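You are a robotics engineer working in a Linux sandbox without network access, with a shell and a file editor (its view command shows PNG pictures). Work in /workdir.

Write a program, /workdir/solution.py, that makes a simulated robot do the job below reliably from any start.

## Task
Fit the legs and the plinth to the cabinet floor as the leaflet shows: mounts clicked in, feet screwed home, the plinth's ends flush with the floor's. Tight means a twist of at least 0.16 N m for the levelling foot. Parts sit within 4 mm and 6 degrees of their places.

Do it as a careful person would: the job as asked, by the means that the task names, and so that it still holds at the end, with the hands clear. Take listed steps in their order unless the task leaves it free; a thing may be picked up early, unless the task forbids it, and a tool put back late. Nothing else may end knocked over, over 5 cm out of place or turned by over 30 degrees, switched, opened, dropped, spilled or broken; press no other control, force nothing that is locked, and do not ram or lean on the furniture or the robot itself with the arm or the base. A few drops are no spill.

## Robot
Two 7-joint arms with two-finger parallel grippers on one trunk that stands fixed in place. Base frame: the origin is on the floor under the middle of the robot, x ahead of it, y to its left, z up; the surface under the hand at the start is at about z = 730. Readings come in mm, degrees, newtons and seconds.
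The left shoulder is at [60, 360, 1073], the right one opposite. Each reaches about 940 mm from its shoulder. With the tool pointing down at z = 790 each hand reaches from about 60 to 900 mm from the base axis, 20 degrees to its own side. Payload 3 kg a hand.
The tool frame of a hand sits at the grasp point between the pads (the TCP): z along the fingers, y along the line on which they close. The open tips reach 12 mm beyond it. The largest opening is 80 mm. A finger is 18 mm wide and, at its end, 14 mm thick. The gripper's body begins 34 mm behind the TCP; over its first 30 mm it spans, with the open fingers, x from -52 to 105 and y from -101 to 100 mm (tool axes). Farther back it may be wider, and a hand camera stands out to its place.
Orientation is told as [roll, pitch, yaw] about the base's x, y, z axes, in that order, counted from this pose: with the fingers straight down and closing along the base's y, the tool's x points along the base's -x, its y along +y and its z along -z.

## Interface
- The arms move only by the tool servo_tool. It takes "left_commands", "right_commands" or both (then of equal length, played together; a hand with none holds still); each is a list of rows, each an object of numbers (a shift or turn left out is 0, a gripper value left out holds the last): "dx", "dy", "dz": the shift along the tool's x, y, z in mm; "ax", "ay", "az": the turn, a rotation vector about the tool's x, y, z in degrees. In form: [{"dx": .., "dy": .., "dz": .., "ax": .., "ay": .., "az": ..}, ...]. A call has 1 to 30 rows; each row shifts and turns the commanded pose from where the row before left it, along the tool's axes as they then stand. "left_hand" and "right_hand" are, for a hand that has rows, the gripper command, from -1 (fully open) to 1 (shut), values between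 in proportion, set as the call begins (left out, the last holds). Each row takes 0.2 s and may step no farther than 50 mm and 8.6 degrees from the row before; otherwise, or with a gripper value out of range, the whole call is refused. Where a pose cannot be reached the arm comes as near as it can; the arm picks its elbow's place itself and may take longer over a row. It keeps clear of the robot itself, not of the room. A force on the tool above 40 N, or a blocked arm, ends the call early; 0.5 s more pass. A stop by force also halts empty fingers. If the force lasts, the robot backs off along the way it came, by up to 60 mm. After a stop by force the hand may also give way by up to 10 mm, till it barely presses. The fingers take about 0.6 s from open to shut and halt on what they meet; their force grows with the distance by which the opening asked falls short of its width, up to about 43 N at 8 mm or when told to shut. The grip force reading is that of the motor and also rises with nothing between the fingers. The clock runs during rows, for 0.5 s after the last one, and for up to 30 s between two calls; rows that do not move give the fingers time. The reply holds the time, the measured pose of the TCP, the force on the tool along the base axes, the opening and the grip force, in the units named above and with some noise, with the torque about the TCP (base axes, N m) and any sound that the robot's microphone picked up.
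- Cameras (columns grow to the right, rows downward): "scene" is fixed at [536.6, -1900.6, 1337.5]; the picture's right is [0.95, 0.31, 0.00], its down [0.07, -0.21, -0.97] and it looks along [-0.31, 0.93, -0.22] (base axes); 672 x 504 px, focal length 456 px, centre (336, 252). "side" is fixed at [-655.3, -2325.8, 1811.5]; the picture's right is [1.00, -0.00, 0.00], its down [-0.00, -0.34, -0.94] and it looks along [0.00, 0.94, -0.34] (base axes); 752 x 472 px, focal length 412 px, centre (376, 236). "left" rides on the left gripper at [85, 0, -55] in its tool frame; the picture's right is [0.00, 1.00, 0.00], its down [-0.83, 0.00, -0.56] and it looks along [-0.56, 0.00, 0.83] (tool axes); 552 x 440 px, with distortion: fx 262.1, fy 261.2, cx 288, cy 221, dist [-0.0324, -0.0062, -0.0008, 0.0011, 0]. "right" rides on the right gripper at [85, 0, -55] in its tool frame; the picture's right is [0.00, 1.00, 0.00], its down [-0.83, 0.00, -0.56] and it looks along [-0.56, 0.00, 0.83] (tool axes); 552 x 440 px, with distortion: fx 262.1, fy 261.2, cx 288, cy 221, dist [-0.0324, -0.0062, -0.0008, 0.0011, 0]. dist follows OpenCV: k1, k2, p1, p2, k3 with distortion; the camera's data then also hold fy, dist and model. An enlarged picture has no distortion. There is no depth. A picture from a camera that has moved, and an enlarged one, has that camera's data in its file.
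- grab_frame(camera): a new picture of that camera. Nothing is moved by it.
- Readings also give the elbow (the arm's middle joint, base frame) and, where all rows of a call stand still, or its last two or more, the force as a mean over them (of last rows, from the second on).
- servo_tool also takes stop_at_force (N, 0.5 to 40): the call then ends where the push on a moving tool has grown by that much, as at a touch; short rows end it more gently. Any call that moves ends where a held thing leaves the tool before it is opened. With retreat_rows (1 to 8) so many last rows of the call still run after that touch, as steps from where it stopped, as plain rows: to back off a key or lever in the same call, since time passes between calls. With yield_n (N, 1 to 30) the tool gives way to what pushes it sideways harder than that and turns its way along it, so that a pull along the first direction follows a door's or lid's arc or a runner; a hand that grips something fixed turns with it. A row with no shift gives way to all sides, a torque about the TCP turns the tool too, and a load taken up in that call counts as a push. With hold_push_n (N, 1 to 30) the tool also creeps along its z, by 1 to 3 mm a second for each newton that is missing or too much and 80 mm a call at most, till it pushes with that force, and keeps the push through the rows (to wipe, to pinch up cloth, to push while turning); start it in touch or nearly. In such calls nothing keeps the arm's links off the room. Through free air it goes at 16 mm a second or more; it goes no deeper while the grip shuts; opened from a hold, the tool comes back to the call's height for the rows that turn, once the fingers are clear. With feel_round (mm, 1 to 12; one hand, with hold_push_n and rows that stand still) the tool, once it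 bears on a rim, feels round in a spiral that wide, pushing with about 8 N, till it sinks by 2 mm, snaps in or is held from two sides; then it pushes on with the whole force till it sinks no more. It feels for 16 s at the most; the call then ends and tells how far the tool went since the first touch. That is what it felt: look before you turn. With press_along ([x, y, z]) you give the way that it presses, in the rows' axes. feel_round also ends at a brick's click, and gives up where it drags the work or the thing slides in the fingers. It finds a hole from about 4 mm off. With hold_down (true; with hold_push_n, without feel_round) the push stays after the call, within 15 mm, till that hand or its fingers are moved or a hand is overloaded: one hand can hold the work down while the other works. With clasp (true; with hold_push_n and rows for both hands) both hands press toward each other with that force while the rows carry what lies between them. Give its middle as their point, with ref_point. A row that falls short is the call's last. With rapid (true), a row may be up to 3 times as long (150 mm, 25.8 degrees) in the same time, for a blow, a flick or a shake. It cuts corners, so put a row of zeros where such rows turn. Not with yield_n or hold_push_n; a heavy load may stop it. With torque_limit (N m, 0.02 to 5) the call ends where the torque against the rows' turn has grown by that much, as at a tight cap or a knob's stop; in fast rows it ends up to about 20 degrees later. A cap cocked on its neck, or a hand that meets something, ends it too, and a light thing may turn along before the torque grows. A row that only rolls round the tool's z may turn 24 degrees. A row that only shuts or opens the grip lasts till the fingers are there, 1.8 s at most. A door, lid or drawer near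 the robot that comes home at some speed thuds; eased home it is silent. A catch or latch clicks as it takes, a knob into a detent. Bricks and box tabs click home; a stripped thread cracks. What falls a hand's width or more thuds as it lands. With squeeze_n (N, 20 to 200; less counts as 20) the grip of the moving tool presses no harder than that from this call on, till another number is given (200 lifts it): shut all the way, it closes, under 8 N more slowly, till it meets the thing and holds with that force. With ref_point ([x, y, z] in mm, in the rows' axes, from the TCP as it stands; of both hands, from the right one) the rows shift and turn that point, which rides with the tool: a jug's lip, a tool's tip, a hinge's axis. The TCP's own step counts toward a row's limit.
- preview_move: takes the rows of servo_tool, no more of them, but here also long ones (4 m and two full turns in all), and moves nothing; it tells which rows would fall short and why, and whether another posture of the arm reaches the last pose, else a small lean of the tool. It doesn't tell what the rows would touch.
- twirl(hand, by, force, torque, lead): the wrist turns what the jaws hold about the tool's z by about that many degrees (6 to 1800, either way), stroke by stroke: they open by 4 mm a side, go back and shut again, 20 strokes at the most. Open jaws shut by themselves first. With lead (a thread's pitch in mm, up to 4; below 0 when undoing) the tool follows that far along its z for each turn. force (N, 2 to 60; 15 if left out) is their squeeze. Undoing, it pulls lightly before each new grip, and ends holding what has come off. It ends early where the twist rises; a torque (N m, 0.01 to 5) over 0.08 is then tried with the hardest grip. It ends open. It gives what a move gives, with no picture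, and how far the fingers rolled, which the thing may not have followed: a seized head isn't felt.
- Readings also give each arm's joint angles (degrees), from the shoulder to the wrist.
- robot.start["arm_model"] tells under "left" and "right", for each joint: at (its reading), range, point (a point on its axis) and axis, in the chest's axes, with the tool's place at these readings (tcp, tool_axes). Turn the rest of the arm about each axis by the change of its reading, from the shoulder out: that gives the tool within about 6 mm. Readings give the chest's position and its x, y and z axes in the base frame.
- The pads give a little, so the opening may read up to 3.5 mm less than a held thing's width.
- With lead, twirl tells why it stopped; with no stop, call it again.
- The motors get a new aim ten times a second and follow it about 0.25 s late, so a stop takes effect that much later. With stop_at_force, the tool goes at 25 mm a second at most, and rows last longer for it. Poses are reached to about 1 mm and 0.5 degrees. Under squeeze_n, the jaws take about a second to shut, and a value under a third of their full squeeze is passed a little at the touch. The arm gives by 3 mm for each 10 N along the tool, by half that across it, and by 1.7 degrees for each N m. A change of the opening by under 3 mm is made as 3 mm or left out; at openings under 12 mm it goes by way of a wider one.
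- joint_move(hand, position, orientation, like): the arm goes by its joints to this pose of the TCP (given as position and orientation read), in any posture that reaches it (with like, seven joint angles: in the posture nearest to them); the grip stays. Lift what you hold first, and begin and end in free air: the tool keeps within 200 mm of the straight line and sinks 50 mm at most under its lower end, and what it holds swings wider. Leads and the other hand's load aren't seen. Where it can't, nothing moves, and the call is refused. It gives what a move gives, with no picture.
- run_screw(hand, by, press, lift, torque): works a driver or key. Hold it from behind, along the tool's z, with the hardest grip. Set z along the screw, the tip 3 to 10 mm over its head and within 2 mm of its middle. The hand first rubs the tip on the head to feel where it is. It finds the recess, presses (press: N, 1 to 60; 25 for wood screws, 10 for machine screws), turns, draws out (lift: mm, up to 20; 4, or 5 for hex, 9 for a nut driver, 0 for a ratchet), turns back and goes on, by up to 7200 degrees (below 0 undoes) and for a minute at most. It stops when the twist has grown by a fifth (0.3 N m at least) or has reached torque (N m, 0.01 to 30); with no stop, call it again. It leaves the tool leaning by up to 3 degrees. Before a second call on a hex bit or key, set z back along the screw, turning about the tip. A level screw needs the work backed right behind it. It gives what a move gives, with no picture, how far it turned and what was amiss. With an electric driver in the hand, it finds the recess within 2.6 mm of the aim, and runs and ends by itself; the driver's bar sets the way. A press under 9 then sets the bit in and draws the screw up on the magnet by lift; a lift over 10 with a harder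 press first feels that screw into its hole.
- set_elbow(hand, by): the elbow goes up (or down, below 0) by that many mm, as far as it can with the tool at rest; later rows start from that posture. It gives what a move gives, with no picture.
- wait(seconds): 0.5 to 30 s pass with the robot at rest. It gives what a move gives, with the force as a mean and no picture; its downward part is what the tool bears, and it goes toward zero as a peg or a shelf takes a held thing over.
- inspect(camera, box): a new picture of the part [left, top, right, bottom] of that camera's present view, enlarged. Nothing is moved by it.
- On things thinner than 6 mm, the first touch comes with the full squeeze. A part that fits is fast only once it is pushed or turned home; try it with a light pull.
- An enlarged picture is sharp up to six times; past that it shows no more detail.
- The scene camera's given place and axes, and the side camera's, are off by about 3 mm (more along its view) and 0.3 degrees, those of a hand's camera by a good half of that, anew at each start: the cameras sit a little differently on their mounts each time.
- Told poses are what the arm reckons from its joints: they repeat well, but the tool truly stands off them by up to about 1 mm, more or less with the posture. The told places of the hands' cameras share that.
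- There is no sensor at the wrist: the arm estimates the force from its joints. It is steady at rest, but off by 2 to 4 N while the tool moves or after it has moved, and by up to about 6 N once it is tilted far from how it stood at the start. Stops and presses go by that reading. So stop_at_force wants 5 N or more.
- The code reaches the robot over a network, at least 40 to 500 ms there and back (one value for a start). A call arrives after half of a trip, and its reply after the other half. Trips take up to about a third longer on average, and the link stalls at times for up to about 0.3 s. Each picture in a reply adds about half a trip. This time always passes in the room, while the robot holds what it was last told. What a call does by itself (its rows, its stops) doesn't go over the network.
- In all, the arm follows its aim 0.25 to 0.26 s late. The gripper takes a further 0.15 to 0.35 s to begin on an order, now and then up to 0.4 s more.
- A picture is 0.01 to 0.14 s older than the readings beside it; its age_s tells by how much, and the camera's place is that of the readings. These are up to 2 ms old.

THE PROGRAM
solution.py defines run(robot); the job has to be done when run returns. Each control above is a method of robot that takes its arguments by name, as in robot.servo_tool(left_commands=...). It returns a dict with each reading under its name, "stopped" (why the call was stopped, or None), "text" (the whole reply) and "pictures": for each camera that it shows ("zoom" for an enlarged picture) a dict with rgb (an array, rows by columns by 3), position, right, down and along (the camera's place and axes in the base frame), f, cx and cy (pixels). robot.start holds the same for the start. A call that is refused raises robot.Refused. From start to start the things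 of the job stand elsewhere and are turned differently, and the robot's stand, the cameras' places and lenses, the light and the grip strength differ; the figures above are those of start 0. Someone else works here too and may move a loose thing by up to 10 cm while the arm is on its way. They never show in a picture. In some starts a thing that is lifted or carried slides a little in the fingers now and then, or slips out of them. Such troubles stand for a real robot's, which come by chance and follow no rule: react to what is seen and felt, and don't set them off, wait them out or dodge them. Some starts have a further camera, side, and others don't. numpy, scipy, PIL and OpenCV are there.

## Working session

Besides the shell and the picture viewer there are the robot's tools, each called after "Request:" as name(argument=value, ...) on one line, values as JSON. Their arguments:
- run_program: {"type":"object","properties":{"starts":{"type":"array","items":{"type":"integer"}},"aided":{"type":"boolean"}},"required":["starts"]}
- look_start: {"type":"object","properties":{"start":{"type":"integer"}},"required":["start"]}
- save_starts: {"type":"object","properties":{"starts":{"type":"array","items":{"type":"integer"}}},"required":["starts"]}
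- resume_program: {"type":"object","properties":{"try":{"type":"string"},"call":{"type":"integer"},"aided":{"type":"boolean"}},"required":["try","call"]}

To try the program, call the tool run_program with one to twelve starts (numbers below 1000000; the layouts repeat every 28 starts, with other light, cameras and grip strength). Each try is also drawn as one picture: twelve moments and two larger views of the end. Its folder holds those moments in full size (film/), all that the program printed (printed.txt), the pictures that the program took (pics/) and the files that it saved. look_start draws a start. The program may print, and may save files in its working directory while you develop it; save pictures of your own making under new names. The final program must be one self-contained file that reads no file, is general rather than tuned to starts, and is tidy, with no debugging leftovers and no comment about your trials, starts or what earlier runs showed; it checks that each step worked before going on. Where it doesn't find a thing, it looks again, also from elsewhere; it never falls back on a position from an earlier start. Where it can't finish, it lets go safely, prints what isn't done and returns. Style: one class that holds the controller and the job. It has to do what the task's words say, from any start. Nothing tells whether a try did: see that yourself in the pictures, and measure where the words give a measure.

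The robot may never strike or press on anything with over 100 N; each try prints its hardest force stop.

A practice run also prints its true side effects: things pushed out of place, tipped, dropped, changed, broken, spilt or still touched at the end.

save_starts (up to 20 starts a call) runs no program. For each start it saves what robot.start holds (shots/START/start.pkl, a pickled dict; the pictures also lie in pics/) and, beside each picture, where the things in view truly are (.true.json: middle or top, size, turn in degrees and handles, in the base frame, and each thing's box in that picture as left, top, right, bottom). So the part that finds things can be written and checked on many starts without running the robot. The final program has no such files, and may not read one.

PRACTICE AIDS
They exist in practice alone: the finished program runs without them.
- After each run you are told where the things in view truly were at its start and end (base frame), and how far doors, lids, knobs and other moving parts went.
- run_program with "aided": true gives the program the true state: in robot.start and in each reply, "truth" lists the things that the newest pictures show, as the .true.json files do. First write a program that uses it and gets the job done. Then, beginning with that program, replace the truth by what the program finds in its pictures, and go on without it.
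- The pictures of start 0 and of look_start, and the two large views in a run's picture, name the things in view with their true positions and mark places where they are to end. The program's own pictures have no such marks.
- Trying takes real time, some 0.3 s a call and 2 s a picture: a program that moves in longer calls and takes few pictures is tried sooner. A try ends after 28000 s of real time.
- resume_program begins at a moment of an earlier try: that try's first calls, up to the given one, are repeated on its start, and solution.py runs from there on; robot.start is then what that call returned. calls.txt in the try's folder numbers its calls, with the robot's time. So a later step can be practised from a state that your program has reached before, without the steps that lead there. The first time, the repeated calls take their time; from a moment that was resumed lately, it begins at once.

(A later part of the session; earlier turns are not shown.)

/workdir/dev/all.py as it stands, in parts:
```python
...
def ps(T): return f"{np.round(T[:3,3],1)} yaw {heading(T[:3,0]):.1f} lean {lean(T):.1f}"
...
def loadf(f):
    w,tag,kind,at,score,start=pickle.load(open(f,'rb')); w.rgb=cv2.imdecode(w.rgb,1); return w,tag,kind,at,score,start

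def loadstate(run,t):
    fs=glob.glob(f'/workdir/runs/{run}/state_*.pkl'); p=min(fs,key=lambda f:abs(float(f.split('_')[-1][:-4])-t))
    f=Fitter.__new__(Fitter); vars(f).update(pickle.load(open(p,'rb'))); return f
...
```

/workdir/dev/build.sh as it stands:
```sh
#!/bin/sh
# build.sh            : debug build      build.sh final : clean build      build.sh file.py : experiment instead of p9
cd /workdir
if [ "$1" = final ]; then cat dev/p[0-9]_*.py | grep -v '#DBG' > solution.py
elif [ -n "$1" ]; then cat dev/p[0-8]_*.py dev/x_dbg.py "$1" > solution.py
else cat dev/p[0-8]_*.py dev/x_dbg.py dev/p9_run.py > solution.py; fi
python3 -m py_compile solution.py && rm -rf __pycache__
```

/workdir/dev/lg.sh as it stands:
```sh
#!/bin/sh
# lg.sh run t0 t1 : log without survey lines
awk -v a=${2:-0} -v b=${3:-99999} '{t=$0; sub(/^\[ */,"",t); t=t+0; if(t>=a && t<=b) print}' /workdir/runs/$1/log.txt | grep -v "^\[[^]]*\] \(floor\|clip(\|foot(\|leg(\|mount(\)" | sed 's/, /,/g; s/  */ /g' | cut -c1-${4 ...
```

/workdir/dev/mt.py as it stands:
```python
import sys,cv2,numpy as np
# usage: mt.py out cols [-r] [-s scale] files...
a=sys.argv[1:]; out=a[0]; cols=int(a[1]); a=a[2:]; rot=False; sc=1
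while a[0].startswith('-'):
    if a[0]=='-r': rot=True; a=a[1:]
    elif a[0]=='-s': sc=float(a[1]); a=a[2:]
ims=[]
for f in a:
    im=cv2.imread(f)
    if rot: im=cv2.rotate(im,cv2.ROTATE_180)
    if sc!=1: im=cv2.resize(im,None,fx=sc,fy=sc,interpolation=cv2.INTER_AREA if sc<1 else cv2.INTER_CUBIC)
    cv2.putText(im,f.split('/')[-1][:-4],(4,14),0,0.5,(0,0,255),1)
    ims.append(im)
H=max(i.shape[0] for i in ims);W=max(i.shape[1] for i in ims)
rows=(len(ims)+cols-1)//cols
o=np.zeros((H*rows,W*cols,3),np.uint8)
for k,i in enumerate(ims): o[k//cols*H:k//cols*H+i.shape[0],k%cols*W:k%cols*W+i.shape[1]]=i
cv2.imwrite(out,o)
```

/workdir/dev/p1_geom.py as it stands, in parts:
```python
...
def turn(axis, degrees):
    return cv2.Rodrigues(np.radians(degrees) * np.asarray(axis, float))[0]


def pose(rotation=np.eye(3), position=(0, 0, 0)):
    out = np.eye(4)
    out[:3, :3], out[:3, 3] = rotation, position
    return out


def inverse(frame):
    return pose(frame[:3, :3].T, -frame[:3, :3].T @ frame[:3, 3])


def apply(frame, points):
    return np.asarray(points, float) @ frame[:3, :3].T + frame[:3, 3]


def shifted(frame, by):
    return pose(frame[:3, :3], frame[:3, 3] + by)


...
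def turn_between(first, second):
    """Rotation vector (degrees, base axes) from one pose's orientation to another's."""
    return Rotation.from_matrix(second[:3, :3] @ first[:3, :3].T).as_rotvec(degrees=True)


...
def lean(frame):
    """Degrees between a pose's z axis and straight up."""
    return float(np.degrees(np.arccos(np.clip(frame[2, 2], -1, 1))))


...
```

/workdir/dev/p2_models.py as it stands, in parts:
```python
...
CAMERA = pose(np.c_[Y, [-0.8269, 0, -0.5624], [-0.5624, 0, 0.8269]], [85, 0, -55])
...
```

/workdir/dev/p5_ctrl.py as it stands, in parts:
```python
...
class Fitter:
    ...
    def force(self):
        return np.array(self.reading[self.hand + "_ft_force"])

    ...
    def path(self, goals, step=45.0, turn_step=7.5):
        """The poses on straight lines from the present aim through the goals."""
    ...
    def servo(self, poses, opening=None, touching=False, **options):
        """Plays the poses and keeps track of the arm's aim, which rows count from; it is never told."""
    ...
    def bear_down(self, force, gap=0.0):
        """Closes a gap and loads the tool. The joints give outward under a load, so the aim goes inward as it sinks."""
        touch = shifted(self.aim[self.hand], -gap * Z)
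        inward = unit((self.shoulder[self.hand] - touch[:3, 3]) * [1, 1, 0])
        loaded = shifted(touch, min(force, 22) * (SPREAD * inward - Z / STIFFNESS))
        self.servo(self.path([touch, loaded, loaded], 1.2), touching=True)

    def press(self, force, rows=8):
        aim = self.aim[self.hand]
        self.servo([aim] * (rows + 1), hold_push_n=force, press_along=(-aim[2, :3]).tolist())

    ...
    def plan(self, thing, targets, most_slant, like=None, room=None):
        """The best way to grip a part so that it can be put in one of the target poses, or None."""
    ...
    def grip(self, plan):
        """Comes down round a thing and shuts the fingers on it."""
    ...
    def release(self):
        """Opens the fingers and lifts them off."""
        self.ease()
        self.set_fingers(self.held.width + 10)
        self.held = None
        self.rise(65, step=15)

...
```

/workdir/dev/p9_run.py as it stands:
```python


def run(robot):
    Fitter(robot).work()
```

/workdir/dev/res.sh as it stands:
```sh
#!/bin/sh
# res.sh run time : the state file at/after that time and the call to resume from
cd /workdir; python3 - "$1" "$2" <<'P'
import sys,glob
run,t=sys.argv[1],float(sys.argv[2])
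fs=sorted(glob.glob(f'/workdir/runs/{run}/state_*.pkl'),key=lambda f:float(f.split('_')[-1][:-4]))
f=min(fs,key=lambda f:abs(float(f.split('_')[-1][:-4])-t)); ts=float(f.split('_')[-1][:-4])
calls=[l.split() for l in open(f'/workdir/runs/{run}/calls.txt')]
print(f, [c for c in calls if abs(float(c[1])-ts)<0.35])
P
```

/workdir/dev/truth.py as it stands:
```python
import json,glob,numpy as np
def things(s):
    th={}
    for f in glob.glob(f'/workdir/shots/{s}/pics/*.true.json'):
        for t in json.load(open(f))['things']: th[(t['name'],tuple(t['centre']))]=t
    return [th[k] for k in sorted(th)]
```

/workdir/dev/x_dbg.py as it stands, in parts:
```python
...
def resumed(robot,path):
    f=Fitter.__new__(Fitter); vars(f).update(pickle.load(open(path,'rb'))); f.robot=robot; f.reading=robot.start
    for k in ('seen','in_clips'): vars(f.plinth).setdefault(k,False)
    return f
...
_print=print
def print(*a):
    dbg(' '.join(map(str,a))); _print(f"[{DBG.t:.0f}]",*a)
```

```bash
cd /workdir && cat > /tmp/t2.py <<'P'
exec(open('/workdir/dev/all.py').read())
f=loadstate('032_start0',331)
m=[t for t in f.loose if t.kind=='mount'][0]
homes=f.homes('mount',1); homes+=[h@pose(turn(Z,90)) for h in homes]
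p=f.plan(m,homes,16); print(p.cost,ps(p.tool),p.hand)
print(f.setbacks and [ps(s) for s in f.setbacks])
P
python3 /tmp/t2.py; sed -n '/def plan/,/return best/p' dev/p5_ctrl.py | sed -n 8,22p; grep -h "thud\|pop" runs/032_*/log.txt | cut -c1-110; grep -c "thud" runs/032_*/log.txt | tr '\n' ' '
```

```text
1.568790419570502 [399.7 382.2 758.7] yaw 105.9 lean 180.0 left
['[668.6  39.9 824.6] yaw -180.0 lean 180.0']
        for cost, hand, grasp in sorted(options, key=lambda option: option[0]):
            if cost >= least or since > 30:
                break
            for rise in (0, 3, 6, 8.5, 11.5):
                tool = shifted(grasp.tool, rise * grasp.back)
                way = [shifted(tool, out * grasp.back) for out in ((0, 20, 40, 60) if grasp.back[2] < 0.998 else (0,))]
                total = cost + 0.02 * rise ** 2 + max(self.crowding(room, hand, each, grasp.width + 14) for each in way)
                if total < least and grips_cleanly(thing, tool, grasp):
                    total += self.placing(room, hand, inverse(tool) @ thing.pose, grasp.width, targets)[0] if targets else 0
                    since += best is not None
                    if total < least:
                        least, best = total, Record(cost=total, thing=thing, hand=hand, tool=tool, back=grasp.back,
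                                                    width=grasp.width)
        return best
[   81s]   servo_tool right [622.1, 65.7, 957.5] F[0.8, -0.7, 0.9] gap 0.0 thud stopped in row 13 (right hand)
[ 1433s]   twirl right [642.2, 9.1, 855.0] F[0.3, 0.6, 1.1] gap 46.4 pop it has come off its thread and is sti
[ 1546s]   twirl right [643.3, 9.1, 853.9] F[0.8, 1.2, 0.6] gap 46.8 pop it has come off its thread and is sti
[ 1656s]   twirl right [643.7, 9.4, 852.9] F[0.6, 0.7, 3.0] gap 46.1 pop it has come off its thread and is sti
[ 1764s]   twirl right [642.7, 9.4, 852.9] F[0.5, 1.1, 1.6] gap 47.0 pop it has come off its thread and is sti
[ 1204s]   twirl right [687.3, 64.2, 857.2] F[0.1, 2.4, 3.0] gap 46.0 pop it has come off its thread and is st
[ 1767s]   servo_tool left [692.5, 59.7, 872.9] F[-2.2, -0.7, 5.3] gap 39.8 pop stopped in row 19 (left hand):
[  430s]   servo_tool left [507.4, 286.5, 950.5] F[-0.8, 0.9, 0.5] gap 0.0 thud stopped in row 10 (left hand):
[  655s]   servo_tool right [305.8, -35.9, 839.8] F[-1.4, 0.0, 0.2] gap 36.9 thud 
runs/032_start0/log.txt:1 runs/032_start1/log.txt:0 runs/032_start12/log.txt:0 runs/032_start14/log.txt:0 runs/032_start15/log.txt:0 runs/032_start19/log.txt:0 runs/032_start2/log.txt:1 runs/032_start21/log.txt:0 runs/032_start25/log.txt:1 runs/032_start3/log.txt:0 runs/032_start5/log.txt:0 runs/032_start9/log.txt:0 
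```

```bash
cd /workdir && for s in 0 1 2 3 5 9 12 14 15 19 21 25; do echo "== $s"; grep "held \(mount\|clip\|leg\|foot\)" runs/032_start$s/log.txt | python3 -c "
import sys,re,numpy as np
for l in sys.stdin:
    m=re.search(r'd\[(.*?)\] r\[(.*?)\]',l); d=np.array(eval(m[1])); r=np.array(eval(m[2]))
    if np.linalg.norm(d)>4 or (np.linalg.norm(r)>4 and 'leg' not in l): print(l.strip()[:100])
" | head -8; done
```

```text
== 0
[  161s]   f007 held mount 0.93 d[-0.4, 0.5, -5.9] r[0.3, 0.8, 0.2]
[  704s]   f070 held mount 0.38 d[4.3, 3.0, -0.5] r[-0.2, 0.4, 0.8]
== 1
[   97s]   f005 held mount 0.90 d[-0.9, -0.0, -0.6] r[5.4, -5.9, -0.5]
== 2
[  219s]   f010 held mount 0.87 d[-3.0, -0.7, 2.6] r[-0.0, -0.2, -0.2]
== 3
[   91s]   f003 held mount 0.91 d[-1.3, 3.1, 3.8] r[-0.1, 0.2, -0.0]
== 5
[  547s]   f048 held foot 0.66 d[-0.1, 2.5, 2.6] r[4.7, 3.3, 0.1]
[ 1368s]   f119 held foot 0.53 d[2.9, 0.3, -0.3] r[0.2, -10.9, -0.0]
== 9
[  270s]   f021 held mount 0.94 d[1.4, -0.9, -5.1] r[-0.1, -2.0, -0.1]
== 12
== 14
[  543s]   f053 held leg 0.90 d[-1.7, -1.0, 4.2] r[-0.0, 0.8, 0.3]
[  605s]   f062 held leg 0.89 d[0.8, -1.4, 4.1] r[-0.7, 0.6, 0.1]
== 15
[  189s]   f013 held mount 0.91 d[1.6, 2.6, 3.1] r[0.2, 0.3, -0.1]
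[  278s]   f022 held clip 0.78 d[2.9, -0.5, 3.5] r[-0.0, -0.2, -0.0]
== 19
[   87s]   f004 held mount 0.92 d[-4.1, -1.4, -0.6] r[0.4, 0.1, 0.1]
[  325s]   f024 held clip 0.48 d[-4.4, 2.0, -1.1] r[0.0, -1.2, 0.0]
[  886s]   f073 held leg 0.51 d[3.3, -1.6, 3.9] r[0.2, 2.9, 1.2]
[  895s]   f078 held leg 0.61 d[3.6, -2.6, 7.6] r[-1.4, 2.7, 1.4]
== 21
[  119s]   f008 held mount 0.75 d[3.1, -0.2, -3.3] r[0.4, 4.1, 0.1]
[  215s]   f017 held mount 0.97 d[-0.3, -0.7, -4.3] r[-0.1, 0.2, -0.2]
[  595s]   f065 held leg 0.91 d[2.8, -0.1, -2.9] r[0.1, 0.2, -0.4]
[ 1235s]   f137 held foot 0.79 d[-0.3, 0.7, 0.1] r[5.0, 1.4, -0.2]
[ 1331s]   f150 held foot 0.72 d[1.1, 3.0, -3.4] r[-0.9, 0.4, 0.0]
== 25
[  629s]   f042 held clip 0.84 d[0.9, -0.1, 2.0] r[0.0, 4.7, 0.0]
```

```bash
cd /workdir && dev/lg.sh 032_start1 1290 1560 230; echo; dev/lg.sh 032_start19 1090 1330 200
```

```text
[ 1322s] twirl right [642.9,-212.4,852.6] F[-0.2,2.0,1.3] gap 68.9 
[ 1361s] twirl right [641.9,-213.6,851.0] F[1.0,0.3,-1.0] gap 69.1 the twist at the wrist rose to the torque asked for
[ 1361s] screwed [-1.23 -2.8 2.57]
[ 1367s] f090 fitted foot 0.30 d[0.8,-0.9,-0.6] r[0.2,0.5,-0.2]
[ 1369s] f091 fitted foot 0.60 d[2.1,-1.1,-2.1] r[0.7,0.2,0.1]
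[ 1369s] pick foot [598.0,-504.0,744.0] lean 0 right yaw 44 tilt 0 z 750.6 cost 0.5 real 1370
[ 1374s] f092 examine foot 0.65 d[-2.2,-3.3,1.5] r[0.2,-0.1,2.2]
[ 1388s] f093 held foot 0.77 d[-0.6,-1.4,1.4] r[-0.1,-0.7,-0.0]
[ 1388s] f094 seat leg 0.87 d[-1.8,-0.1,1.4] r[-0.2,0.1,-0.1]
[ 1402s] hover 5 miss [-0.16 -0.27 -0.23] [ 0.16 0.08 -0.01]
[ 1405s] enter foot [ 0.18 0.15 10.34] (rim 13.0) [-0.1 -0.4 1.4]
[ 1407s] f095 held foot 0.76 d[0.8,-0.2,0.4] r[-1.1,1.5,0.0]
[ 1407s] f096 line foot 0.76 d[0.1,0.1,-0.1] r[-0.0,-0.0,0.0]
[ 1407s] f097 seat leg 0.76 d[-1.4,0.2,4.8] r[-0.0,-0.1,-0.0]
[ 1411s] f098 line foot 0.55 d[1.8,1.2,-0.9] r[0.2,2.1,0.0]
[ 1411s] f099 seat leg 0.62 d[-0.6,-0.2,3.8] r[-0.1,0.2,-0.0]
[ 1411s] way [-1.73 -0.64 0.84]
[ 1418s] hover 2 miss [ 0.28 -0.06 -0.35] [-0.1 -0.27 0.28]
[ 1422s] enter foot [0.08 0.17 7.15] (rim 13.0) [-0.3 0.3 0.7]
[ 1426s] pressed [-0.28 -0.11 7.25] [-0.6 0.8 6.1] 
[ 1433s] twirl right [642.2,9.1,855.0] F[0.3,0.6,1.1] gap 46.4 pop it has come off its thread and is still held
[ 1433s] screwed [-2.87 1.8 8.33]
[ 1446s] f100 fitted foot 0.75 d[-0.2,-0.9,-1.4] r[-0.1,0.2,-0.1]
[ 1461s] pressed [ 0.34 -0.61 -1. ] [-4.8 0.2 34.2] 
[ 1470s] f101 fitted foot 0.79 d[-0.3,-0.9,-1.6] r[-0.2,-0.3,-0.1]
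[ 1472s] f102 fitted foot 0.65 d[-0.5,-0.8,-2.6] r[0.4,-0.1,-0.1]
[ 1488s] pressed [ 0.28 -0.39 0.04] [ 0.2 -3.2 33.5] 
[ 1496s] f103 fitted foot 0.68 d[-0.6,-0.6,-2.5] r[0.5,-0.1,-0.1]
[ 1500s] f104 fitted foot 0.60 d[0.1,-0.3,1.4] r[-0.0,1.2,0.0]
[ 1515s] pressed [ 0.85 -0.5 0.03] [-1. -0.4 35.6] 
[ 1522s] f105 fitted foot 0.66 d[0.5,-0.5,0.0] r[-0.6,0.1,-0.0]
[ 1526s] f106 fitted foot 0.64 d[0.8,0.4,8.0] r[-0.3,0.6,0.1]
[ 1539s] servo_tool right [644.3,9.4,852.9] F[-2.8,-1.5,29.5] gap 46.8 snap 
[ 1539s] pressed [ 0.56 -0.46 6.24] [-2.8 -1.5 29.5] snap
[ 1546s] twirl right [643.3,9.1,853.9] F[0.8,1.2,0.6] gap 46.8 pop it has come off its thread and is still held
[ 1546s] screwed [-2.15 0.25 7.19]
[ 1554s] f107 fitted foot 0.79 d[-0.5,-0.7,-2.0] r[-0.3,-0.3,-0.0]

[ 1115s] twirl right [689.9,-162.7,850.6] F[-1.3,0.4,0.8] gap 71.2 
[ 1154s] twirl right [690.5,-164.8,847.8] F[-0.3,2.8,0.3] gap 69.9 the twist at the wrist rose to the torque asked for
[ 1154s] screwed [ 2.24 -1.2 0.42]
[ 1159s] f094 fitted foot 0.65 d[1.5,-1.3,-2.2] r[-0.4,0.7,-0.1]
[ 1159s] pick foot [463.0,-234.0,745.0] lean 0 right yaw 1 tilt 0 z 754.2 cost 0.2 real 1169
[ 1163s] f095 examine foot 0.64 d[-1.3,-1.5,0.4] r[-0.2,0.0,0.6]
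[ 1176s] f096 held foot 0.81 d[2.4,-0.5,-0.2] r[-0.3,0.1,0.0]
[ 1176s] f097 seat leg 0.89 d[-1.1,-1.0,2.9] r[0.1,0.4,0.1]
[ 1180s] hover 0 miss [ 0.15 -0.02 -0.31] [ 0.2 -0.17 -0.08]
[ 1184s] enter foot [0.02 0.98 7. ] (rim 13.0) [-1.3 1.4 1.6]
[ 1188s] pressed [-0.35 0.11 7.21] [-2.1 2.3 5.1] 
[ 1204s] twirl right [687.3,64.2,857.2] F[0.1,2.4,3.0] gap 46.0 pop it has come off its thread and is still held
[ 1204s] screwed [0.59 2.94 4.91]
[ 1213s] f098 fitted foot 0.70 d[0.1,-1.0,-2.5] r[0.0,-0.2,0.0]
[ 1227s] pressed [-0.14 0.4 -0.07] [-6.1 -0.7 34. ] 
[ 1234s] f099 fitted foot 0.73 d[-0.1,-0.9,-2.5] r[-0.1,-0.6,-0.0]
[ 1238s] f100 fitted foot 0.34 d[0.0,-0.1,19.1] r[0.3,0.0,-0.0]
[ 1240s] f101 fitted foot 0.37 d[-0.0,-0.7,7.1] r[0.5,-0.0,0.0]
[ 1240s] Setback: a foot isn't in its seat.
[ 1292s] f102 fitted leg 0.45 d[-0.1,-0.8,-0.6] r[-0.1,-1.0,-0.3]
[ 1294s] f103 fitted leg 0.42 d[-0.3,-0.6,3.5] r[-1.2,-0.6,-0.5]
[ 1294s] Setback: a leg isn't in its seat.
```

```bash
cd /workdir && for s in 1 5 19 21; do echo == $s; grep -B1 twirl runs/032_start$s/moves.txt | grep -v "^--" | sed 's/, /,/g; s/  */ /g; s/\[.hand.*//; s/\[\]//; s/the twist at the wrist rose to the //' | cut -c1-140 | head -14; done; cat > /tmp/t2.py <<'P'
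exec(open('/workdir/dev/all.py').read())
for s in (1,5,19,21):
    f=loadstate(f'032_start{s}',1e5 if s!=19 else 1213)
    for st in f.fitted:
        if 'foot' in st:
            t=st['foot']; c=apply(t.grip,[0,0,8]); print(s,np.round(t.pose[:3,3],1),np.round(st['leg'].pose[:3,3],1),t.hand,st['leg'].hand,st['mount'].hand,'centre in tool',np.round(c,1),'lean',round(180-lean(t.grip),1))
P
python3 /tmp/t2.py
```

```text
== 1
 988.9 servo_tool right [738.1,-211.1,856.6] F[1.2,2.0,1.5] gap 46.1 [-0.1,-0.6,-15.1] 
 1042.0 twirl right [739.4,-211.5,852.6] F[-0.4,0.4,1.0] gap 70.2 [0.2,-1.0,-15.5] 
 1081.5 twirl right [739.2,-212.5,850.7] F[0.7,-0.2,2.3] gap 70.0 torque asked for [0.1,-1.2,37.6] 
 1134.3 servo_tool right [742.0,12.4,853.6] F[0.0,1.1,1.7] gap 47.0 [-0.1,-1.6,0.0] 
 1187.3 twirl right [739.1,12.4,849.0] F[0.3,1.3,0.9] gap 70.7 [-0.7,-1.6,0.1] 
 1226.8 twirl right [739.6,11.3,847.6] F[-0.2,0.6,-0.2] gap 70.4 torque asked for [-1.4,0.4,54.0] 
 1268.0 servo_tool right [644.0,-212.4,856.7] F[0.1,-0.4,1.6] gap 45.5 [0.4,-2.3,0.3] 
 1321.6 twirl right [642.9,-212.4,852.6] F[-0.2,2.0,1.3] gap 68.9 [0.8,-2.7,0.6] 
 1361.2 twirl right [641.9,-213.6,851.0] F[1.0,0.3,-1.0] gap 69.1 torque asked for [-1.8,-2.4,51.4] 
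 1427.2 servo_tool right [643.3,9.8,853.9] F[-0.1,0.7,0.7] gap 46.4 [-1.3,-3.1,44.8] 
 1433.4 twirl right [642.2,9.1,855.0] F[0.3,0.6,1.1] gap 46.4 pop it has come off its thread and is still held [2.9,1.2,-95.1] 
 1540.7 servo_tool right [644.8,9.9,853.1] F[-2.2,3.5,9.9] gap 46.8 [-1.1,-3.1,44.9] 
 1546.3 twirl right [643.3,9.1,853.9] F[0.8,1.2,0.6] gap 46.8 pop it has come off its thread and is still held [2.1,-2.3,-37.0] 
 1649.9 servo_tool right [645.0,10.8,852.2] F[-0.9,-0.2,8.5] gap 46.1 [-1.2,-3.1,45.0] 
== 5
 981.2 servo_tool left [640.6,134.9,855.3] F[-0.8,-0.2,1.3] gap 46.3 [-0.4,-1.1,-90.1] 
 1036.4 twirl left [641.7,139.1,850.3] F[-0.5,1.1,0.8] gap 70.6 [-0.6,-1.0,-90.5] 
 1076.6 twirl left [641.1,140.4,848.4] F[-0.6,0.8,-0.3] gap 70.1 torque asked for [-1.1,0.0,-34.9] 
 1120.0 servo_tool left [639.8,360.6,853.9] F[-2.4,0.5,1.8] gap 46.9 [0.1,-0.7,14.8] 
 1164.0 twirl left [641.0,360.8,848.5] F[-2.9,0.6,0.6] gap 71.0 [-0.1,0.3,-165.3] 
 1203.3 twirl left [641.4,361.9,846.5] F[-0.6,0.6,0.3] gap 71.3 torque asked for [0.7,-0.1,-109.1] 
 1248.7 servo_tool right [546.0,136.3,856.3] F[0.1,1.0,1.8] gap 46.3 [0.7,-1.6,30.1] 
 1303.0 twirl right [544.6,136.6,852.2] F[0.8,-0.1,-0.1] gap 69.9 [0.2,-1.8,29.7] 
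 1343.0 twirl right [543.1,136.1,850.0] F[0.8,-0.9,-1.3] gap 70.0 torque asked for [-1.6,-1.4,79.6] 
 1493.5 servo_tool left [546.7,359.9,853.8] F[-1.5,0.6,4.4] gap 46.5 [0.4,-1.5,-89.8] 
 1547.9 twirl left [545.5,363.4,850.4] F[-2.5,0.2,0.4] gap 70.1 [0.3,-1.6,-90.6] 
 1585.1 twirl left [545.0,363.4,848.2] F[-1.0,1.6,1.3] gap 46.3 it has come off its thread and is still held [-1.7,-0.9,-30.8] 
 1604.2 servo_tool left [547.4,359.9,845.2] F[-1.3,1.4,5.3] gap 47.0 [0.0,-0.1,-30.7] 
 1617.2 twirl left [547.6,359.6,845.3] F[-2.4,0.9,1.8] gap 70.7 torque asked for [0.0,0.2,-44.6] 
== 19
 1062.0 servo_tool right [688.0,-162.6,854.2] F[0.1,1.2,1.4] gap 47.1 [0.0,-0.8,0.2] 
 1115.1 twirl right [689.9,-162.7,850.6] F[-1.3,0.4,0.8] gap 71.2 [0.8,-0.3,-0.6] 
 1153.7 twirl right [690.5,-164.8,847.8] F[-0.3,2.8,0.3] gap 69.9 torque asked for [0.5,-0.9,52.9] 
 1188.8 servo_tool right [685.6,63.8,859.5] F[-2.3,0.9,3.1] gap 45.5 [0.1,-0.1,15.1] 
 1204.4 twirl right [687.3,64.2,857.2] F[0.1,2.4,3.0] gap 46.0 pop it has come off its thread and is still held [0.4,-0.3,77.0] 
== 21
 915.5 servo_tool right [641.8,-113.0,853.9] F[0.6,-0.2,0.9] gap 46.1 [0.4,-0.9,45.1] 
 968.7 twirl right [640.3,-112.9,849.1] F[1.9,-1.0,-0.9] gap 69.4 [1.0,-1.8,44.5] 
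 1007.1 twirl right [639.9,-113.1,847.3] F[0.4,-1.1,-1.0] gap 70.4 torque asked for [1.2,-2.4,39.2] 
 1080.0 servo_tool left [641.7,114.4,853.7] F[-0.2,2.4,0.3] gap 46.9 [0.2,-1.6,-90.2] 
 1133.3 twirl left [640.4,114.2,848.7] F[0.9,0.4,-2.1] gap 70.8 [0.5,-1.6,-90.4] 
 1177.0 twirl left [640.2,113.5,846.2] F[-0.1,1.2,-3.2] gap 70.5 torque asked for [-1.2,-1.3,-34.8] 
 1345.5 servo_tool right [543.3,109.1,856.7] F[0.6,-1.4,0.6] gap 45.5 [-0.3,-1.0,71.9] 
 1409.3 twirl right [543.9,110.9,853.3] F[-1.3,-0.7,0.5] gap 69.7 [-0.1,-0.2,131.9] 
 1454.0 twirl right [545.3,111.6,850.0] F[-0.4,-0.5,0.4] gap 69.0 torque asked for [0.2,-0.5,72.0] 
1 [ 738.1 -211.4  840.7] [ 739.5 -214.6  758.8] right right right centre in tool [-0.1 -0.6  2.2] lean 0.8
1 [740.8  11.7 839.6] [741.2  10.4 757. ] right left left centre in tool [ 1.7 -0.8 -2.2] lean 1.5
1 [ 642.3 -212.6  839.6] [ 645.8 -214.4  758.5] right right right centre in tool [ 2.  -0.1  0.7] lean 2.4
1 [644.3   8.5 840.4] [647.7   9.8 758.9] right right left centre in tool [ 0.6 -1.4 -1.8] lean 3.1
5 [641.2 135.6 838.6] [641.8 138.7 761.1] left left left centre in tool [ 1.6  0.1 -1.4] lean 1.1
5 [642.1 359.8 840. ] [642.1 362.1 760. ] left left left centre in tool [-1.7 -1.  -1.6] lean 0.5
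5 [546.5 135.6 839.3] [547.6 139.6 757.7] right right left centre in tool [-0.1 -0.2  1.7] lean 1.7
5 [546.8 361.1 838.6] [546.9 361.3 759.4] left left left centre in tool [ 0.7  0.7 -1.1] lean 0.0
19 [ 689.1 -163.1  838.9] [ 690.3 -163.1  757. ] right right right centre in tool [-0.9 -0.4  0.5] lean 0.8
19 [688.3  63.2 841.1] [690.7  60.9 756. ] right right left centre in tool [-2.2 -1.1  3.2] lean 0.3
21 [ 643.6 -113.2  835.6] [ 642.4 -109.3  755.5] right right right centre in tool [-1.1  0.1  0.9] lean 1.3
21 [642.  115.5 836.1] [642.7 112.4 757.3] left right right centre in tool [ 0.6  0.  -1.3] lean 1.7
21 [545.4 113.8 837.6] [546.9 116.  755.8] right right left centre in tool [-5.1 -0.1  5.8] lean 1.0
```

```bash
cd /workdir
dev/lg.sh 032_start21 590 830 120 | grep -v "hover\|line \|pick"| head -60; echo; dev/lg.sh 032_start15 270 420 140 | grep -v "hover"
```

```text
[ 595s] f065 held leg 0.91 d[2.8,-0.1,-2.9] r[0.1,0.2,-0.4]
[ 595s] f066 seat mount 0.99 d[2.8,-2.2,-0.7] r[-0.0,0.1,-0.1]
[ 606s] enter leg [0.62 0.44 1.04] (rim 21.0) [ 1.5 -1. 1.3]
[ 611s] pressed [0.37 0.26 0.85] [ 1.1 -0.9 8.9] 
[ 616s] f067 fitted leg 0.91 d[-0.1,0.2,0.7] r[-0.1,-0.0,-0.4]
[ 619s] f068 examine leg 0.88 d[4.6,-0.1,-2.8] r[0.1,-0.0,26.1]
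[ 632s] f069 held leg 0.88 d[1.0,3.0,-2.4] r[-0.5,0.6,-0.1]
[ 632s] f070 seat mount 0.92 d[1.0,0.9,-3.7] r[0.1,0.2,-0.2]
[ 645s] enter leg [0.24 0.04 1.06] (rim 21.0) [ 0.2 -1.2 1.3]
[ 650s] pressed [-0.05 -0.09 1.06] [ 1.2 -1.4 7.6] 
[ 655s] f071 fitted leg 0.87 d[-0.0,-0.5,1.0] r[0.2,0.3,-0.0]
[ 660s] f072 examine foot 0.69 d[1.3,-1.5,0.5] r[0.1,0.0,1.6]
[ 672s] f073 held foot 0.76 d[1.5,-0.2,-1.2] r[-0.5,1.5,0.0]
[ 672s] f074 seat leg 0.90 d[0.5,-2.5,1.8] r[-0.0,0.3,0.0]
[ 679s] enter foot [ 0.47 0.23 12.73] (rim 13.0) [ 2.2 -1. 0.1]
[ 680s] f075 held foot 0.76 d[0.1,0.2,-0.3] r[-0.1,-0.2,-0.0]
[ 680s] f077 seat leg 0.95 d[0.6,-2.3,1.9] r[0.0,-0.1,0.0]
[ 685s] f079 seat leg 0.95 d[-0.8,-1.4,1.7] r[0.1,0.1,-0.0]
[ 685s] way [-3.26 -0.16 -4.44]
[ 691s] enter foot [ 0.48 -0.25 12.31] (rim 13.0) [ 0.6 -1.4 0.5]
[ 693s] f080 held foot 0.77 d[-0.0,0.0,0.0] r[-0.5,1.0,-0.0]
[ 693s] f082 seat leg 0.94 d[0.4,-2.5,1.8] r[0.0,0.0,0.0]
[ 694s] f084 seat leg 0.95 d[-0.7,-1.4,1.8] r[0.1,0.1,-0.0]
[ 694s] way [ 0.52 0.81 -4.45]
[ 700s] enter foot [ 0.28 0.09 12.25] (rim 13.0) [ 0.4 0.4 -0.1]
[ 702s] f085 held foot 0.77 d[0.1,-0.1,0.3] r[-0.3,1.1,-0.0]
[ 702s] f087 seat leg 0.95 d[0.6,-2.5,2.1] r[0.0,-0.2,0.0]
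[ 703s] f089 seat leg 0.96 d[-0.7,-1.2,1.8] r[0.1,0.1,-0.0]
[ 703s] way [-1.57 -0.03 -4.36]
[ 711s] enter foot [ 0.37 -0.17 12.46] (rim 13.0) [ 0.4 -1.6 2.7]
[ 712s] f090 held foot 0.77 d[0.3,0.2,-0.1] r[-0.3,1.2,-0.0]
[ 712s] f092 seat leg 0.96 d[0.8,-2.4,1.9] r[0.0,-0.1,0.0]
[ 714s] f094 seat leg 0.95 d[-0.6,-1.2,1.8] r[0.1,0.1,-0.0]
[ 714s] way [ 1.03 0.14 -4.39]
[ 726s] enter foot [ 0.62 0.43 12.78] (rim 13.0) [ 0.2 -1. -0.1]
[ 728s] f095 held foot 0.79 d[-0.1,-0.1,-0.0] r[-0.1,1.0,0.0]
[ 728s] f097 seat leg 0.96 d[0.6,-2.4,2.0] r[0.0,-0.2,0.0]
[ 729s] f099 seat leg 0.95 d[-0.6,-1.3,1.8] r[0.1,0.1,-0.0]
[ 729s] way [-1.73 -0.5 -4.31]
[ 738s] enter foot [-0.02 -0.06 12.62] (rim 13.0) [ 1. -0.8 1.1]
[ 740s] Setback: the foot found no way in.
[ 804s] f100 examine foot 0.72 d[0.8,4.3,1.1] r[-0.1,0.1,2.5]
[ 816s] f101 held foot 0.84 d[-0.0,-0.2,-0.1] r[1.0,0.3,-0.0]
[ 816s] f102 seat leg 0.83 d[-1.0,1.2,4.1] r[0.1,0.1,0.1]
[ 823s] enter foot [-0.13 0.1 10.77] (rim 13.0) [ 0.4 1.7 -1.5]
[ 825s] f103 held foot 0.81 d[0.0,0.1,0.8] r[0.0,0.1,-0.0]
[ 825s] f105 seat leg 0.94 d[-0.7,0.9,4.3] r[-0.1,0.0,0.0]
[ 825s] route [460.3,-161.7,965.4] yaw -165.0 lean 149.2 right hand would fall short: row 4,5 (row 4: the arm would meet
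[ 825s] route [460.3,-161.7,965.4] yaw -165.0 lean 149.2 right hand would fall short: row 5,6,7,8 (row 5: the arm would 
[ 825s] route [460.3,-161.7,965.4] yaw -165.0 lean 149.2 right hand would fall short: row 4,5 (row 4: the arm would meet
[ 825s] route [460.3,-161.7,965.4] yaw -165.0 lean 149.2 right hand would fall short: row 5,6,7,8 (row 5: the arm would 
[ 825s] Setback: no free way for the hand.

[ 278s] f022 held clip 0.78 d[2.9,-0.5,3.5] r[-0.0,-0.2,-0.0]
[ 278s] f023 seat mount 0.90 d[0.8,-3.6,-0.5] r[0.2,0.0,0.1]
[ 281s] f024 held clip 0.83 d[0.0,0.1,0.1] r[-0.0,0.3,-0.0]
[ 281s] f025 line clip 0.83 d[0.0,0.0,-0.0] r[-0.0,-0.1,-0.1]
[ 281s] f026 seat mount 0.90 d[0.5,-3.4,-0.1] r[0.2,-0.1,0.1]
[ 284s] f027 line clip 0.41 d[-5.2,-0.3,-1.5] r[-0.0,0.0,0.0]
[ 287s] f028 line clip 0.81 d[-3.8,-3.3,-2.6] r[-0.0,-0.1,-0.0]
[ 287s] f029 seat mount 0.54 d[-2.5,0.9,-1.9] r[-0.0,-0.3,0.0]
[ 287s] way [ 2.52 0.04 -2.53]
[ 294s] bear [-0.14 0.78 18.73] [ 0.2 0.5 12.4]
[ 297s] enter clip [ 1.18 0.44 15.53] (rim 21.0) [-2.2 6. 27.6]
[ 299s] pressed [ 1.36 0.24 15.13] [ 0.3 3.6 27.7] 
[ 310s] f030 fitted clip 0.72 d[1.1,-0.3,16.7] r[-0.5,0.4,0.8]
[ 323s] pressed [-0.08 -0.46 15.04] [-3.5 2. 29.1] 
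[ 324s] servo_tool left [547.7,-62.8,791.4] F[0.3,1.2,0.8] gap 36.7 stopped in row 2 (left hand): the force on the tool passed its limit at 
[ 329s] f031 fitted clip 0.70 d[1.3,-0.3,15.1] r[-0.1,0.4,0.5]
[ 342s] pressed [-0. -0.24 14.74] [-5.8 3.9 29.8] 
[ 349s] f032 fitted clip 0.70 d[1.6,-0.3,14.9] r[-0.1,0.7,0.5]
[ 362s] pressed [ 0.3 -0.58 14.54] [-4.1 7.5 31.3] 
[ 368s] f033 fitted clip 0.68 d[1.6,-0.4,14.6] r[-0.2,0.9,0.4]
[ 381s] pressed [ 0.28 -0.5 14.53] [-5.8 5.9 31.2] 
[ 388s] f034 fitted clip 0.66 d[1.3,-0.3,14.3] r[-0.1,1.3,0.3]
[ 401s] pressed [ 0.48 -0.03 13.83] [-3.9 3.1 29.6] 
[ 408s] f035 fitted clip 0.65 d[1.5,-0.3,14.1] r[-0.2,1.9,0.4]
```

```bash
cd /workdir && r=runs/032_start21; q=runs/032_start15; python3 dev/mt.py /tmp/m.png 4 -s 0.7 $r/f0{73,74,78,79,83,88,93,98}.jpg $q/f0{28,29,30,35}.jpg
```

```text
(no output)
```

View /tmp/m.png

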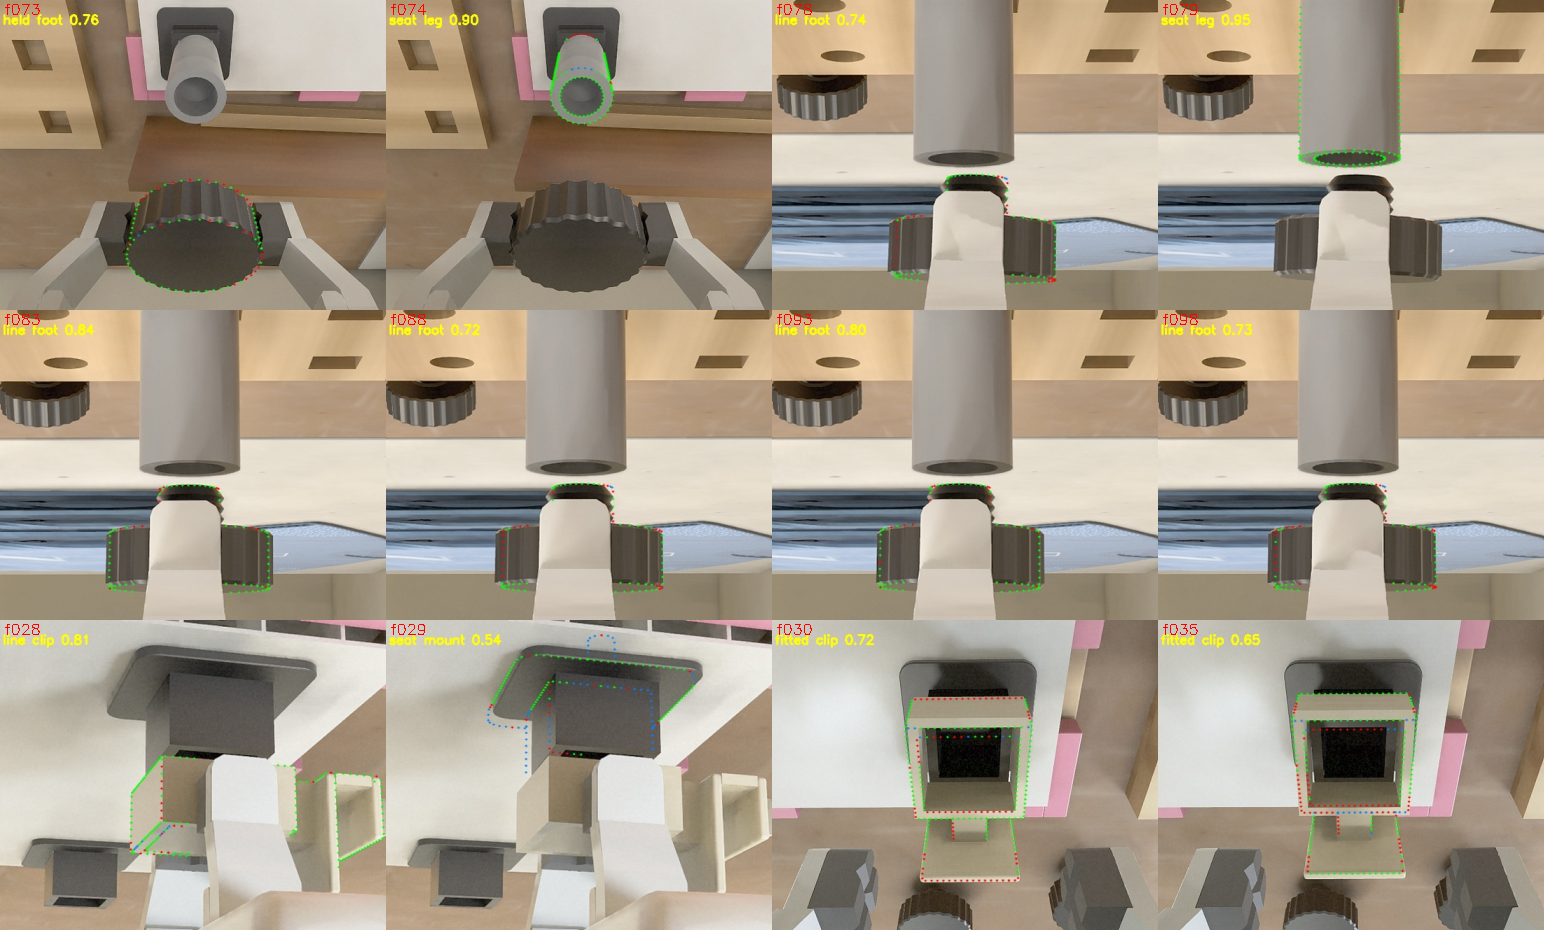

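```bash
cd /workdir && r=runs/032_start21; python3 dev/mt.py /tmp/m.png 3 -s 1 $r/f0{81,82,92}.jpg; cat > /tmp/t2.py <<'P'
exec(open('/workdir/dev/all.py').read())
for n in (76,81,86,91,96):
    v,tag,kind,at,score,start=loadf(f'/workdir/runs/032_start21/f{n:03d}.pkl')
    v2,_,_,leg,_,_=loadf(f'/workdir/runs/032_start21/f{n+1:03d}.pkl')
    tool=v.pose@inverse(CAMERA); it=inverse(tool)
    print(n,'disc',apply(it@at,[0,0,8]).round(2),'tip',apply(it@at,[0,0,-13]).round(2),'legtop',apply(it@leg,[0,0,77.5]).round(2),ps(tool))
P
python3 /tmp/t2.py
```

```text
76 disc [-2.13 -0.25  1.9 ] tip [-1.68 -0.43 22.89] legtop [-0.27  2.95 28.24] [ 641.9 -114.8  863.1] yaw -180.0 lean 178.5
81 disc [-2.21 -0.25  1.96] tip [-1.78 -0.39 22.96] legtop [-2.88  4.13 28.15] [ 639.7 -115.8  862.9] yaw -180.0 lean 180.0
86 disc [-2.21 -0.28  1.94] tip [-1.78 -0.39 22.94] legtop [-2.02  3.3  28.  ] [ 640.6 -115.   863. ] yaw -179.9 lean 180.0
91 disc [-2.13 -0.22  1.87] tip [-1.64 -0.31 22.87] legtop [-3.31  3.49 28.1 ] [ 639.6 -115.1  862.9] yaw -179.9 lean 180.0
96 disc [-2.21 -0.27  1.92] tip [-1.76 -0.32 22.91] legtop [-1.91  2.74 27.98] [ 640.9 -114.6  863. ] yaw -179.9 lean 180.0
```

View /tmp/m.png

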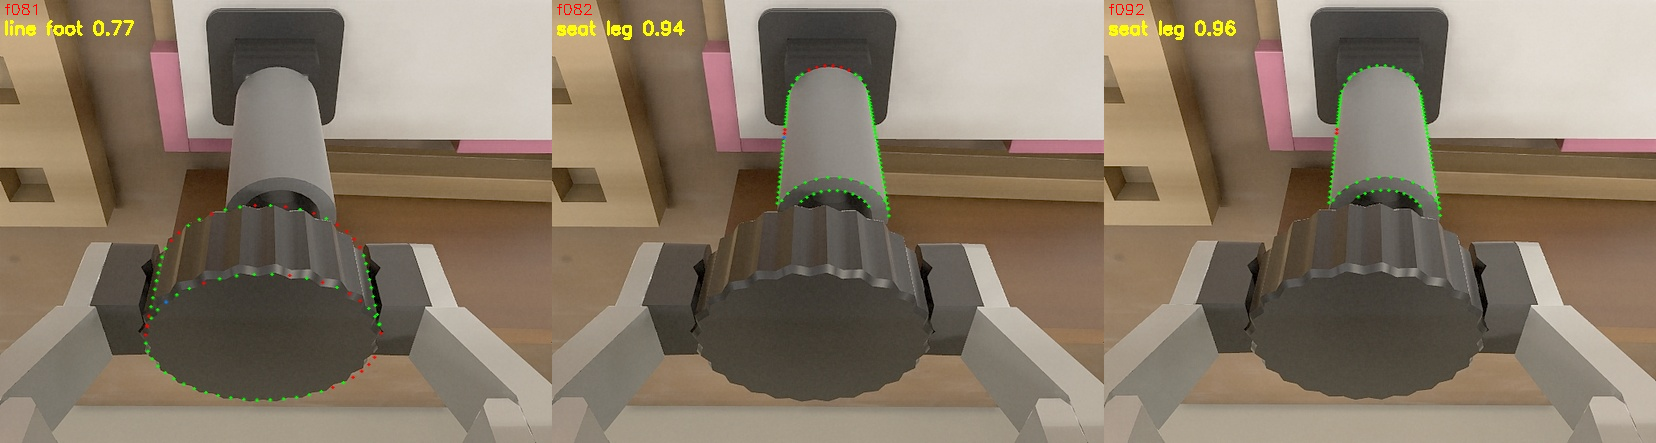

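```bash
cd /workdir; for s in 1 2 5 9 14 19 21 25; do echo "== $s"; awk '/pick clip/{on=1} /pick (leg|foot|mount)/{on=0} on' runs/032_start$s/log.txt | grep "line clip\|seat mount\|way \|bear\|enter\|fitted\|Setback" | python3 -c "
import sys,re
o=''
for l in sys.stdin:
    l=l.strip(); t=l[1:l.index('s]')].strip(); b=l[l.index('s]')+2:].split()
    if b[0][0]=='f' and b[1] in('line','seat'): o+=' '+b[1][0]+b[3][1:]
    elif b[0]=='way': o+=' way'+re.sub(r' +',' ',l[l.index('way')+3:])
    elif b[0]=='bear': o+=' bear'+re.sub(r' +',' ',re.search(r'bear (\[.*?\])',l)[1])
    elif b[0]=='enter': print(t,o,'->',re.sub(r' +',' ',re.search(r'clip (\[.*?\])',l)[1])); o=''
    else: print(t,o,' '.join(b)[:50]); o=''
" | head -9; done
```

```text
== 1
389  Setback: a clip isn't where it was.
456  Setback: a clip isn't where it was.
559  s.91 l.87 s.87 l.82 s.92 way [ 0.3 -0.38 -5.38] bear[-0.3 -0.34 17.81] -> [ 0.12 0.16 -0.69]
573  f041 fitted clip 0.86 d[0.7, 0.5, 0.0] r[0.1, -0.1
620  s.88 l.85 s.77 l.76 s.84 way [ 0.36 0.04 -5.37] bear[-0.7 -0.34 14.1 ] -> [-0.45 -0.42 -0.79]
634  f050 fitted clip 0.89 d[-0.2, -0.7, 0.5] r[-0.1, -
== 2
395  s.87 l.83 s.90 l.82 s.92 way [ 1.31 0.46 -5.31] bear[-0.64 0.19 16.62] -> [-0.46 -0.01 -0.29]
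409  f031 fitted clip 0.86 d[-0.4, -0.3, 0.2] r[0.1, 0.
430  Setback: the hand met something: stopped in row 10
475  Setback: no clip was seen.
532  Setback: no part that is needed can be gripped.
589  Setback: no clip was seen.
646  Setback: no clip was seen.
702  Setback: no part that is needed can be gripped.
759  Setback: no clip was seen.
== 5
447  s.81 l.78 s.22 l.73 s.85 way [-1.18 0.02 -4.37] bear[-0.07 -0.34 17.07] -> [-0.17 -0.24 -0.23]
461  f037 fitted clip 0.74 d[0.0, -0.3, 0.3] r[0.1, -0.
510  s.83 l.80 s.92 l.77 s.88 way [-0.22 1. -4.09] bear[-0.66 -0.2 16.54] -> [-0.36 0.18 -0.29]
524  f046 fitted clip 0.82 d[-0.3, -0.2, 0.4] r[0.1, -0
== 9
320  s.92 l.90 s.84 l.48 l.79 s.35 l.79 s.36 Setback: the clip and its seat weren't seen from t
394  Setback: a clip isn't where it was.
488  s.87 l.81 s.26 l.67 s.88 way [ 0.15 -0. -5.45] bear[ 0.7 0.14 20.44] -> [ 0.77 0.04 20.44]
516  l.83 s.37 l.66 s.87 way [-0.36 -0. -3.95] bear[-0.19 0.17 19.96] -> [ 0.2 0.16 19.16]
528  l.80 s.40 l.68 s.87 way [-0. 0. -4.68] bear[-1.06 0.88 14.89] -> [-0.59 1.09 -1.2 ]
539  f055 fitted clip 0.75 d[-0.8, 0.8, -0.1] r[-0.2, -
545  Setback: a clip isn't where it was.
585  Setback: no part that is needed can be gripped.
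630  Setback: no clip was seen.
== 14
339  s.83 l.84 s.25 l.82 s.87 way [-1.51 -0.02 -3.88] bear[-0.17 0.26 19.68] -> [-0.2 0.16 -0.62]
353  f033 fitted clip 0.82 d[-0.6, 0.3, 0.0] r[0.0, -0.
428  s.82 l.81 s.32 l.85 s.92 way [-1.29 0.02 -3.25] bear[-0.06 0.05 17.56] -> [ 0.07 -0.15 -0.54]
443  f045 fitted clip 0.77 d[0.2, 0.3, 0.4] r[0.0, 0.1,
== 19
325  Setback: the clip isn't in the hand as it should b
402  Setback: the fingers met something on the way to a
490  s.92 l.88 s.90 l.80 s.93 way [-0.09 -0.35 -5.74] bear[-0.35 0.09 17.34] -> [-0.21 -0.03 -0.05]
503  f034 fitted clip 0.91 d[0.4, -0.5, 0.5] r[0.1, 0.1
536  s.81 l.81 s.14 l.72 s.88 way [-1.16 -0. -4.74] bear[-0.34 0.36 17.63] -> [-0.14 -0.02 0.03]
550  f043 fitted clip 0.78 d[0.3, 0.1, 0.3] r[0.2, 0.7,
== 21
312  s.93 l.80 s.89 l.83 s.93 way [ 1.61 0.05 -5.35] bear[-0.48 -0.13 20.81] -> [-0.04 0.16 -0.07]
325  f033 fitted clip 0.88 d[0.1, -0.1, 0.1] r[-0.1, 0.
334  Setback: a clip isn't where it was.
432  s.91 l.91 s.92 l.75 s.57 way [ 0.06 -0.23 -7.79] bear[ 0.35 -0.27 23.31] -> [ 0.74 -1.04 21.22]
466  l.63 l.61 l.62 l.71 s.89 way [-0.07 0. -4.51] bear[-0.67 0.53 16.02] -> [-0.17 0.73 -1.58]
478  f050 fitted clip 0.86 d[-0.7, 1.4, -0.4] r[-0.1, 0
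== 25
497  Setback: a clip isn't where it was.
625  s.83 l.80 s.89 l.76 s.93 way [ 0.96 -0.49 -4.62] bear[ 1.600e-01 -1.000e-02 2.092e+01] -> [ 0.92 -0.09 18.63]
641  l.84 s.83 l.79 s.42 l.82 s.27 l.90 s.46 Setback: the clip and its seat weren't seen from t
726  Setback: a clip isn't where it was.
812  s.10 Setback: the seat for a clip wasn't seen.
893  Setback: a clip isn't where it was.
962  Setback: a clip isn't where it was.
1015  Setback: no clip was seen.
1072  Setback: no clip was seen.
```

```bash
cd /workdir && dev/res.sh 032_start15 305; cat > dev/e14.py <<'P'


def run(robot):
    import glob
    f = resumed(robot, sorted(glob.glob('/workdir/runs/032_start15/state_030*.pkl'))[0])
    stack = [s for s in f.fitted if 'clip' in s][0]
    thing = stack['clip']; home = thing.pose
    tool = home @ inverse(thing.grip)
    thing.pose = shifted(home, 15 * Z)
    f.grip(Record(thing=thing, hand=thing.hand, tool=shifted(tool, 15 * Z), back=Z, width=thing.width))
    def show(tag): _print(tag, np.round((f.tool() - tool)[:3, 3], 2), np.round(turn_between(tool, f.tool()), 1), f.force(), f.reading['stopped'] or '')
    show('gripped')
    f.bear_down(20); show('bear')
    base = f.aim[f.hand]
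    for name, moves in (('x', [shifted(base, d * X) for d in (-3, 3, 0)]), ('y', [shifted(base, d * Y) for d in (-3, 3, 0)]),
                        ('rz', [pose(turn(Z, d) @ base[:3, :3], base[:3, 3]) for d in (-3, 3, 0)]),
                        ('rx', [pose(turn(X, d) @ base[:3, :3], base[:3, 3]) for d in (-3, 3, 0)]),
                        ('ry', [pose(turn(Y, d) @ base[:3, :3], base[:3, 3]) for d in (-4, 4, 0)])):
        for m in moves:
            f.servo(f.path([m, m, m], 1.0, 1.0), touching=True); show(name)
            if f.force()[2] < 10: break
        if f.force()[2] < 10: break
    f.press(30); show('press')
    f.release()
P
dev/build.sh dev/e14.py
```

```text
/workdir/runs/032_start15/state_0305.7.pkl [['167', '305.7', 's', 'servo_tool'], ['168', '305.9', 's', 'preview_move']]
```

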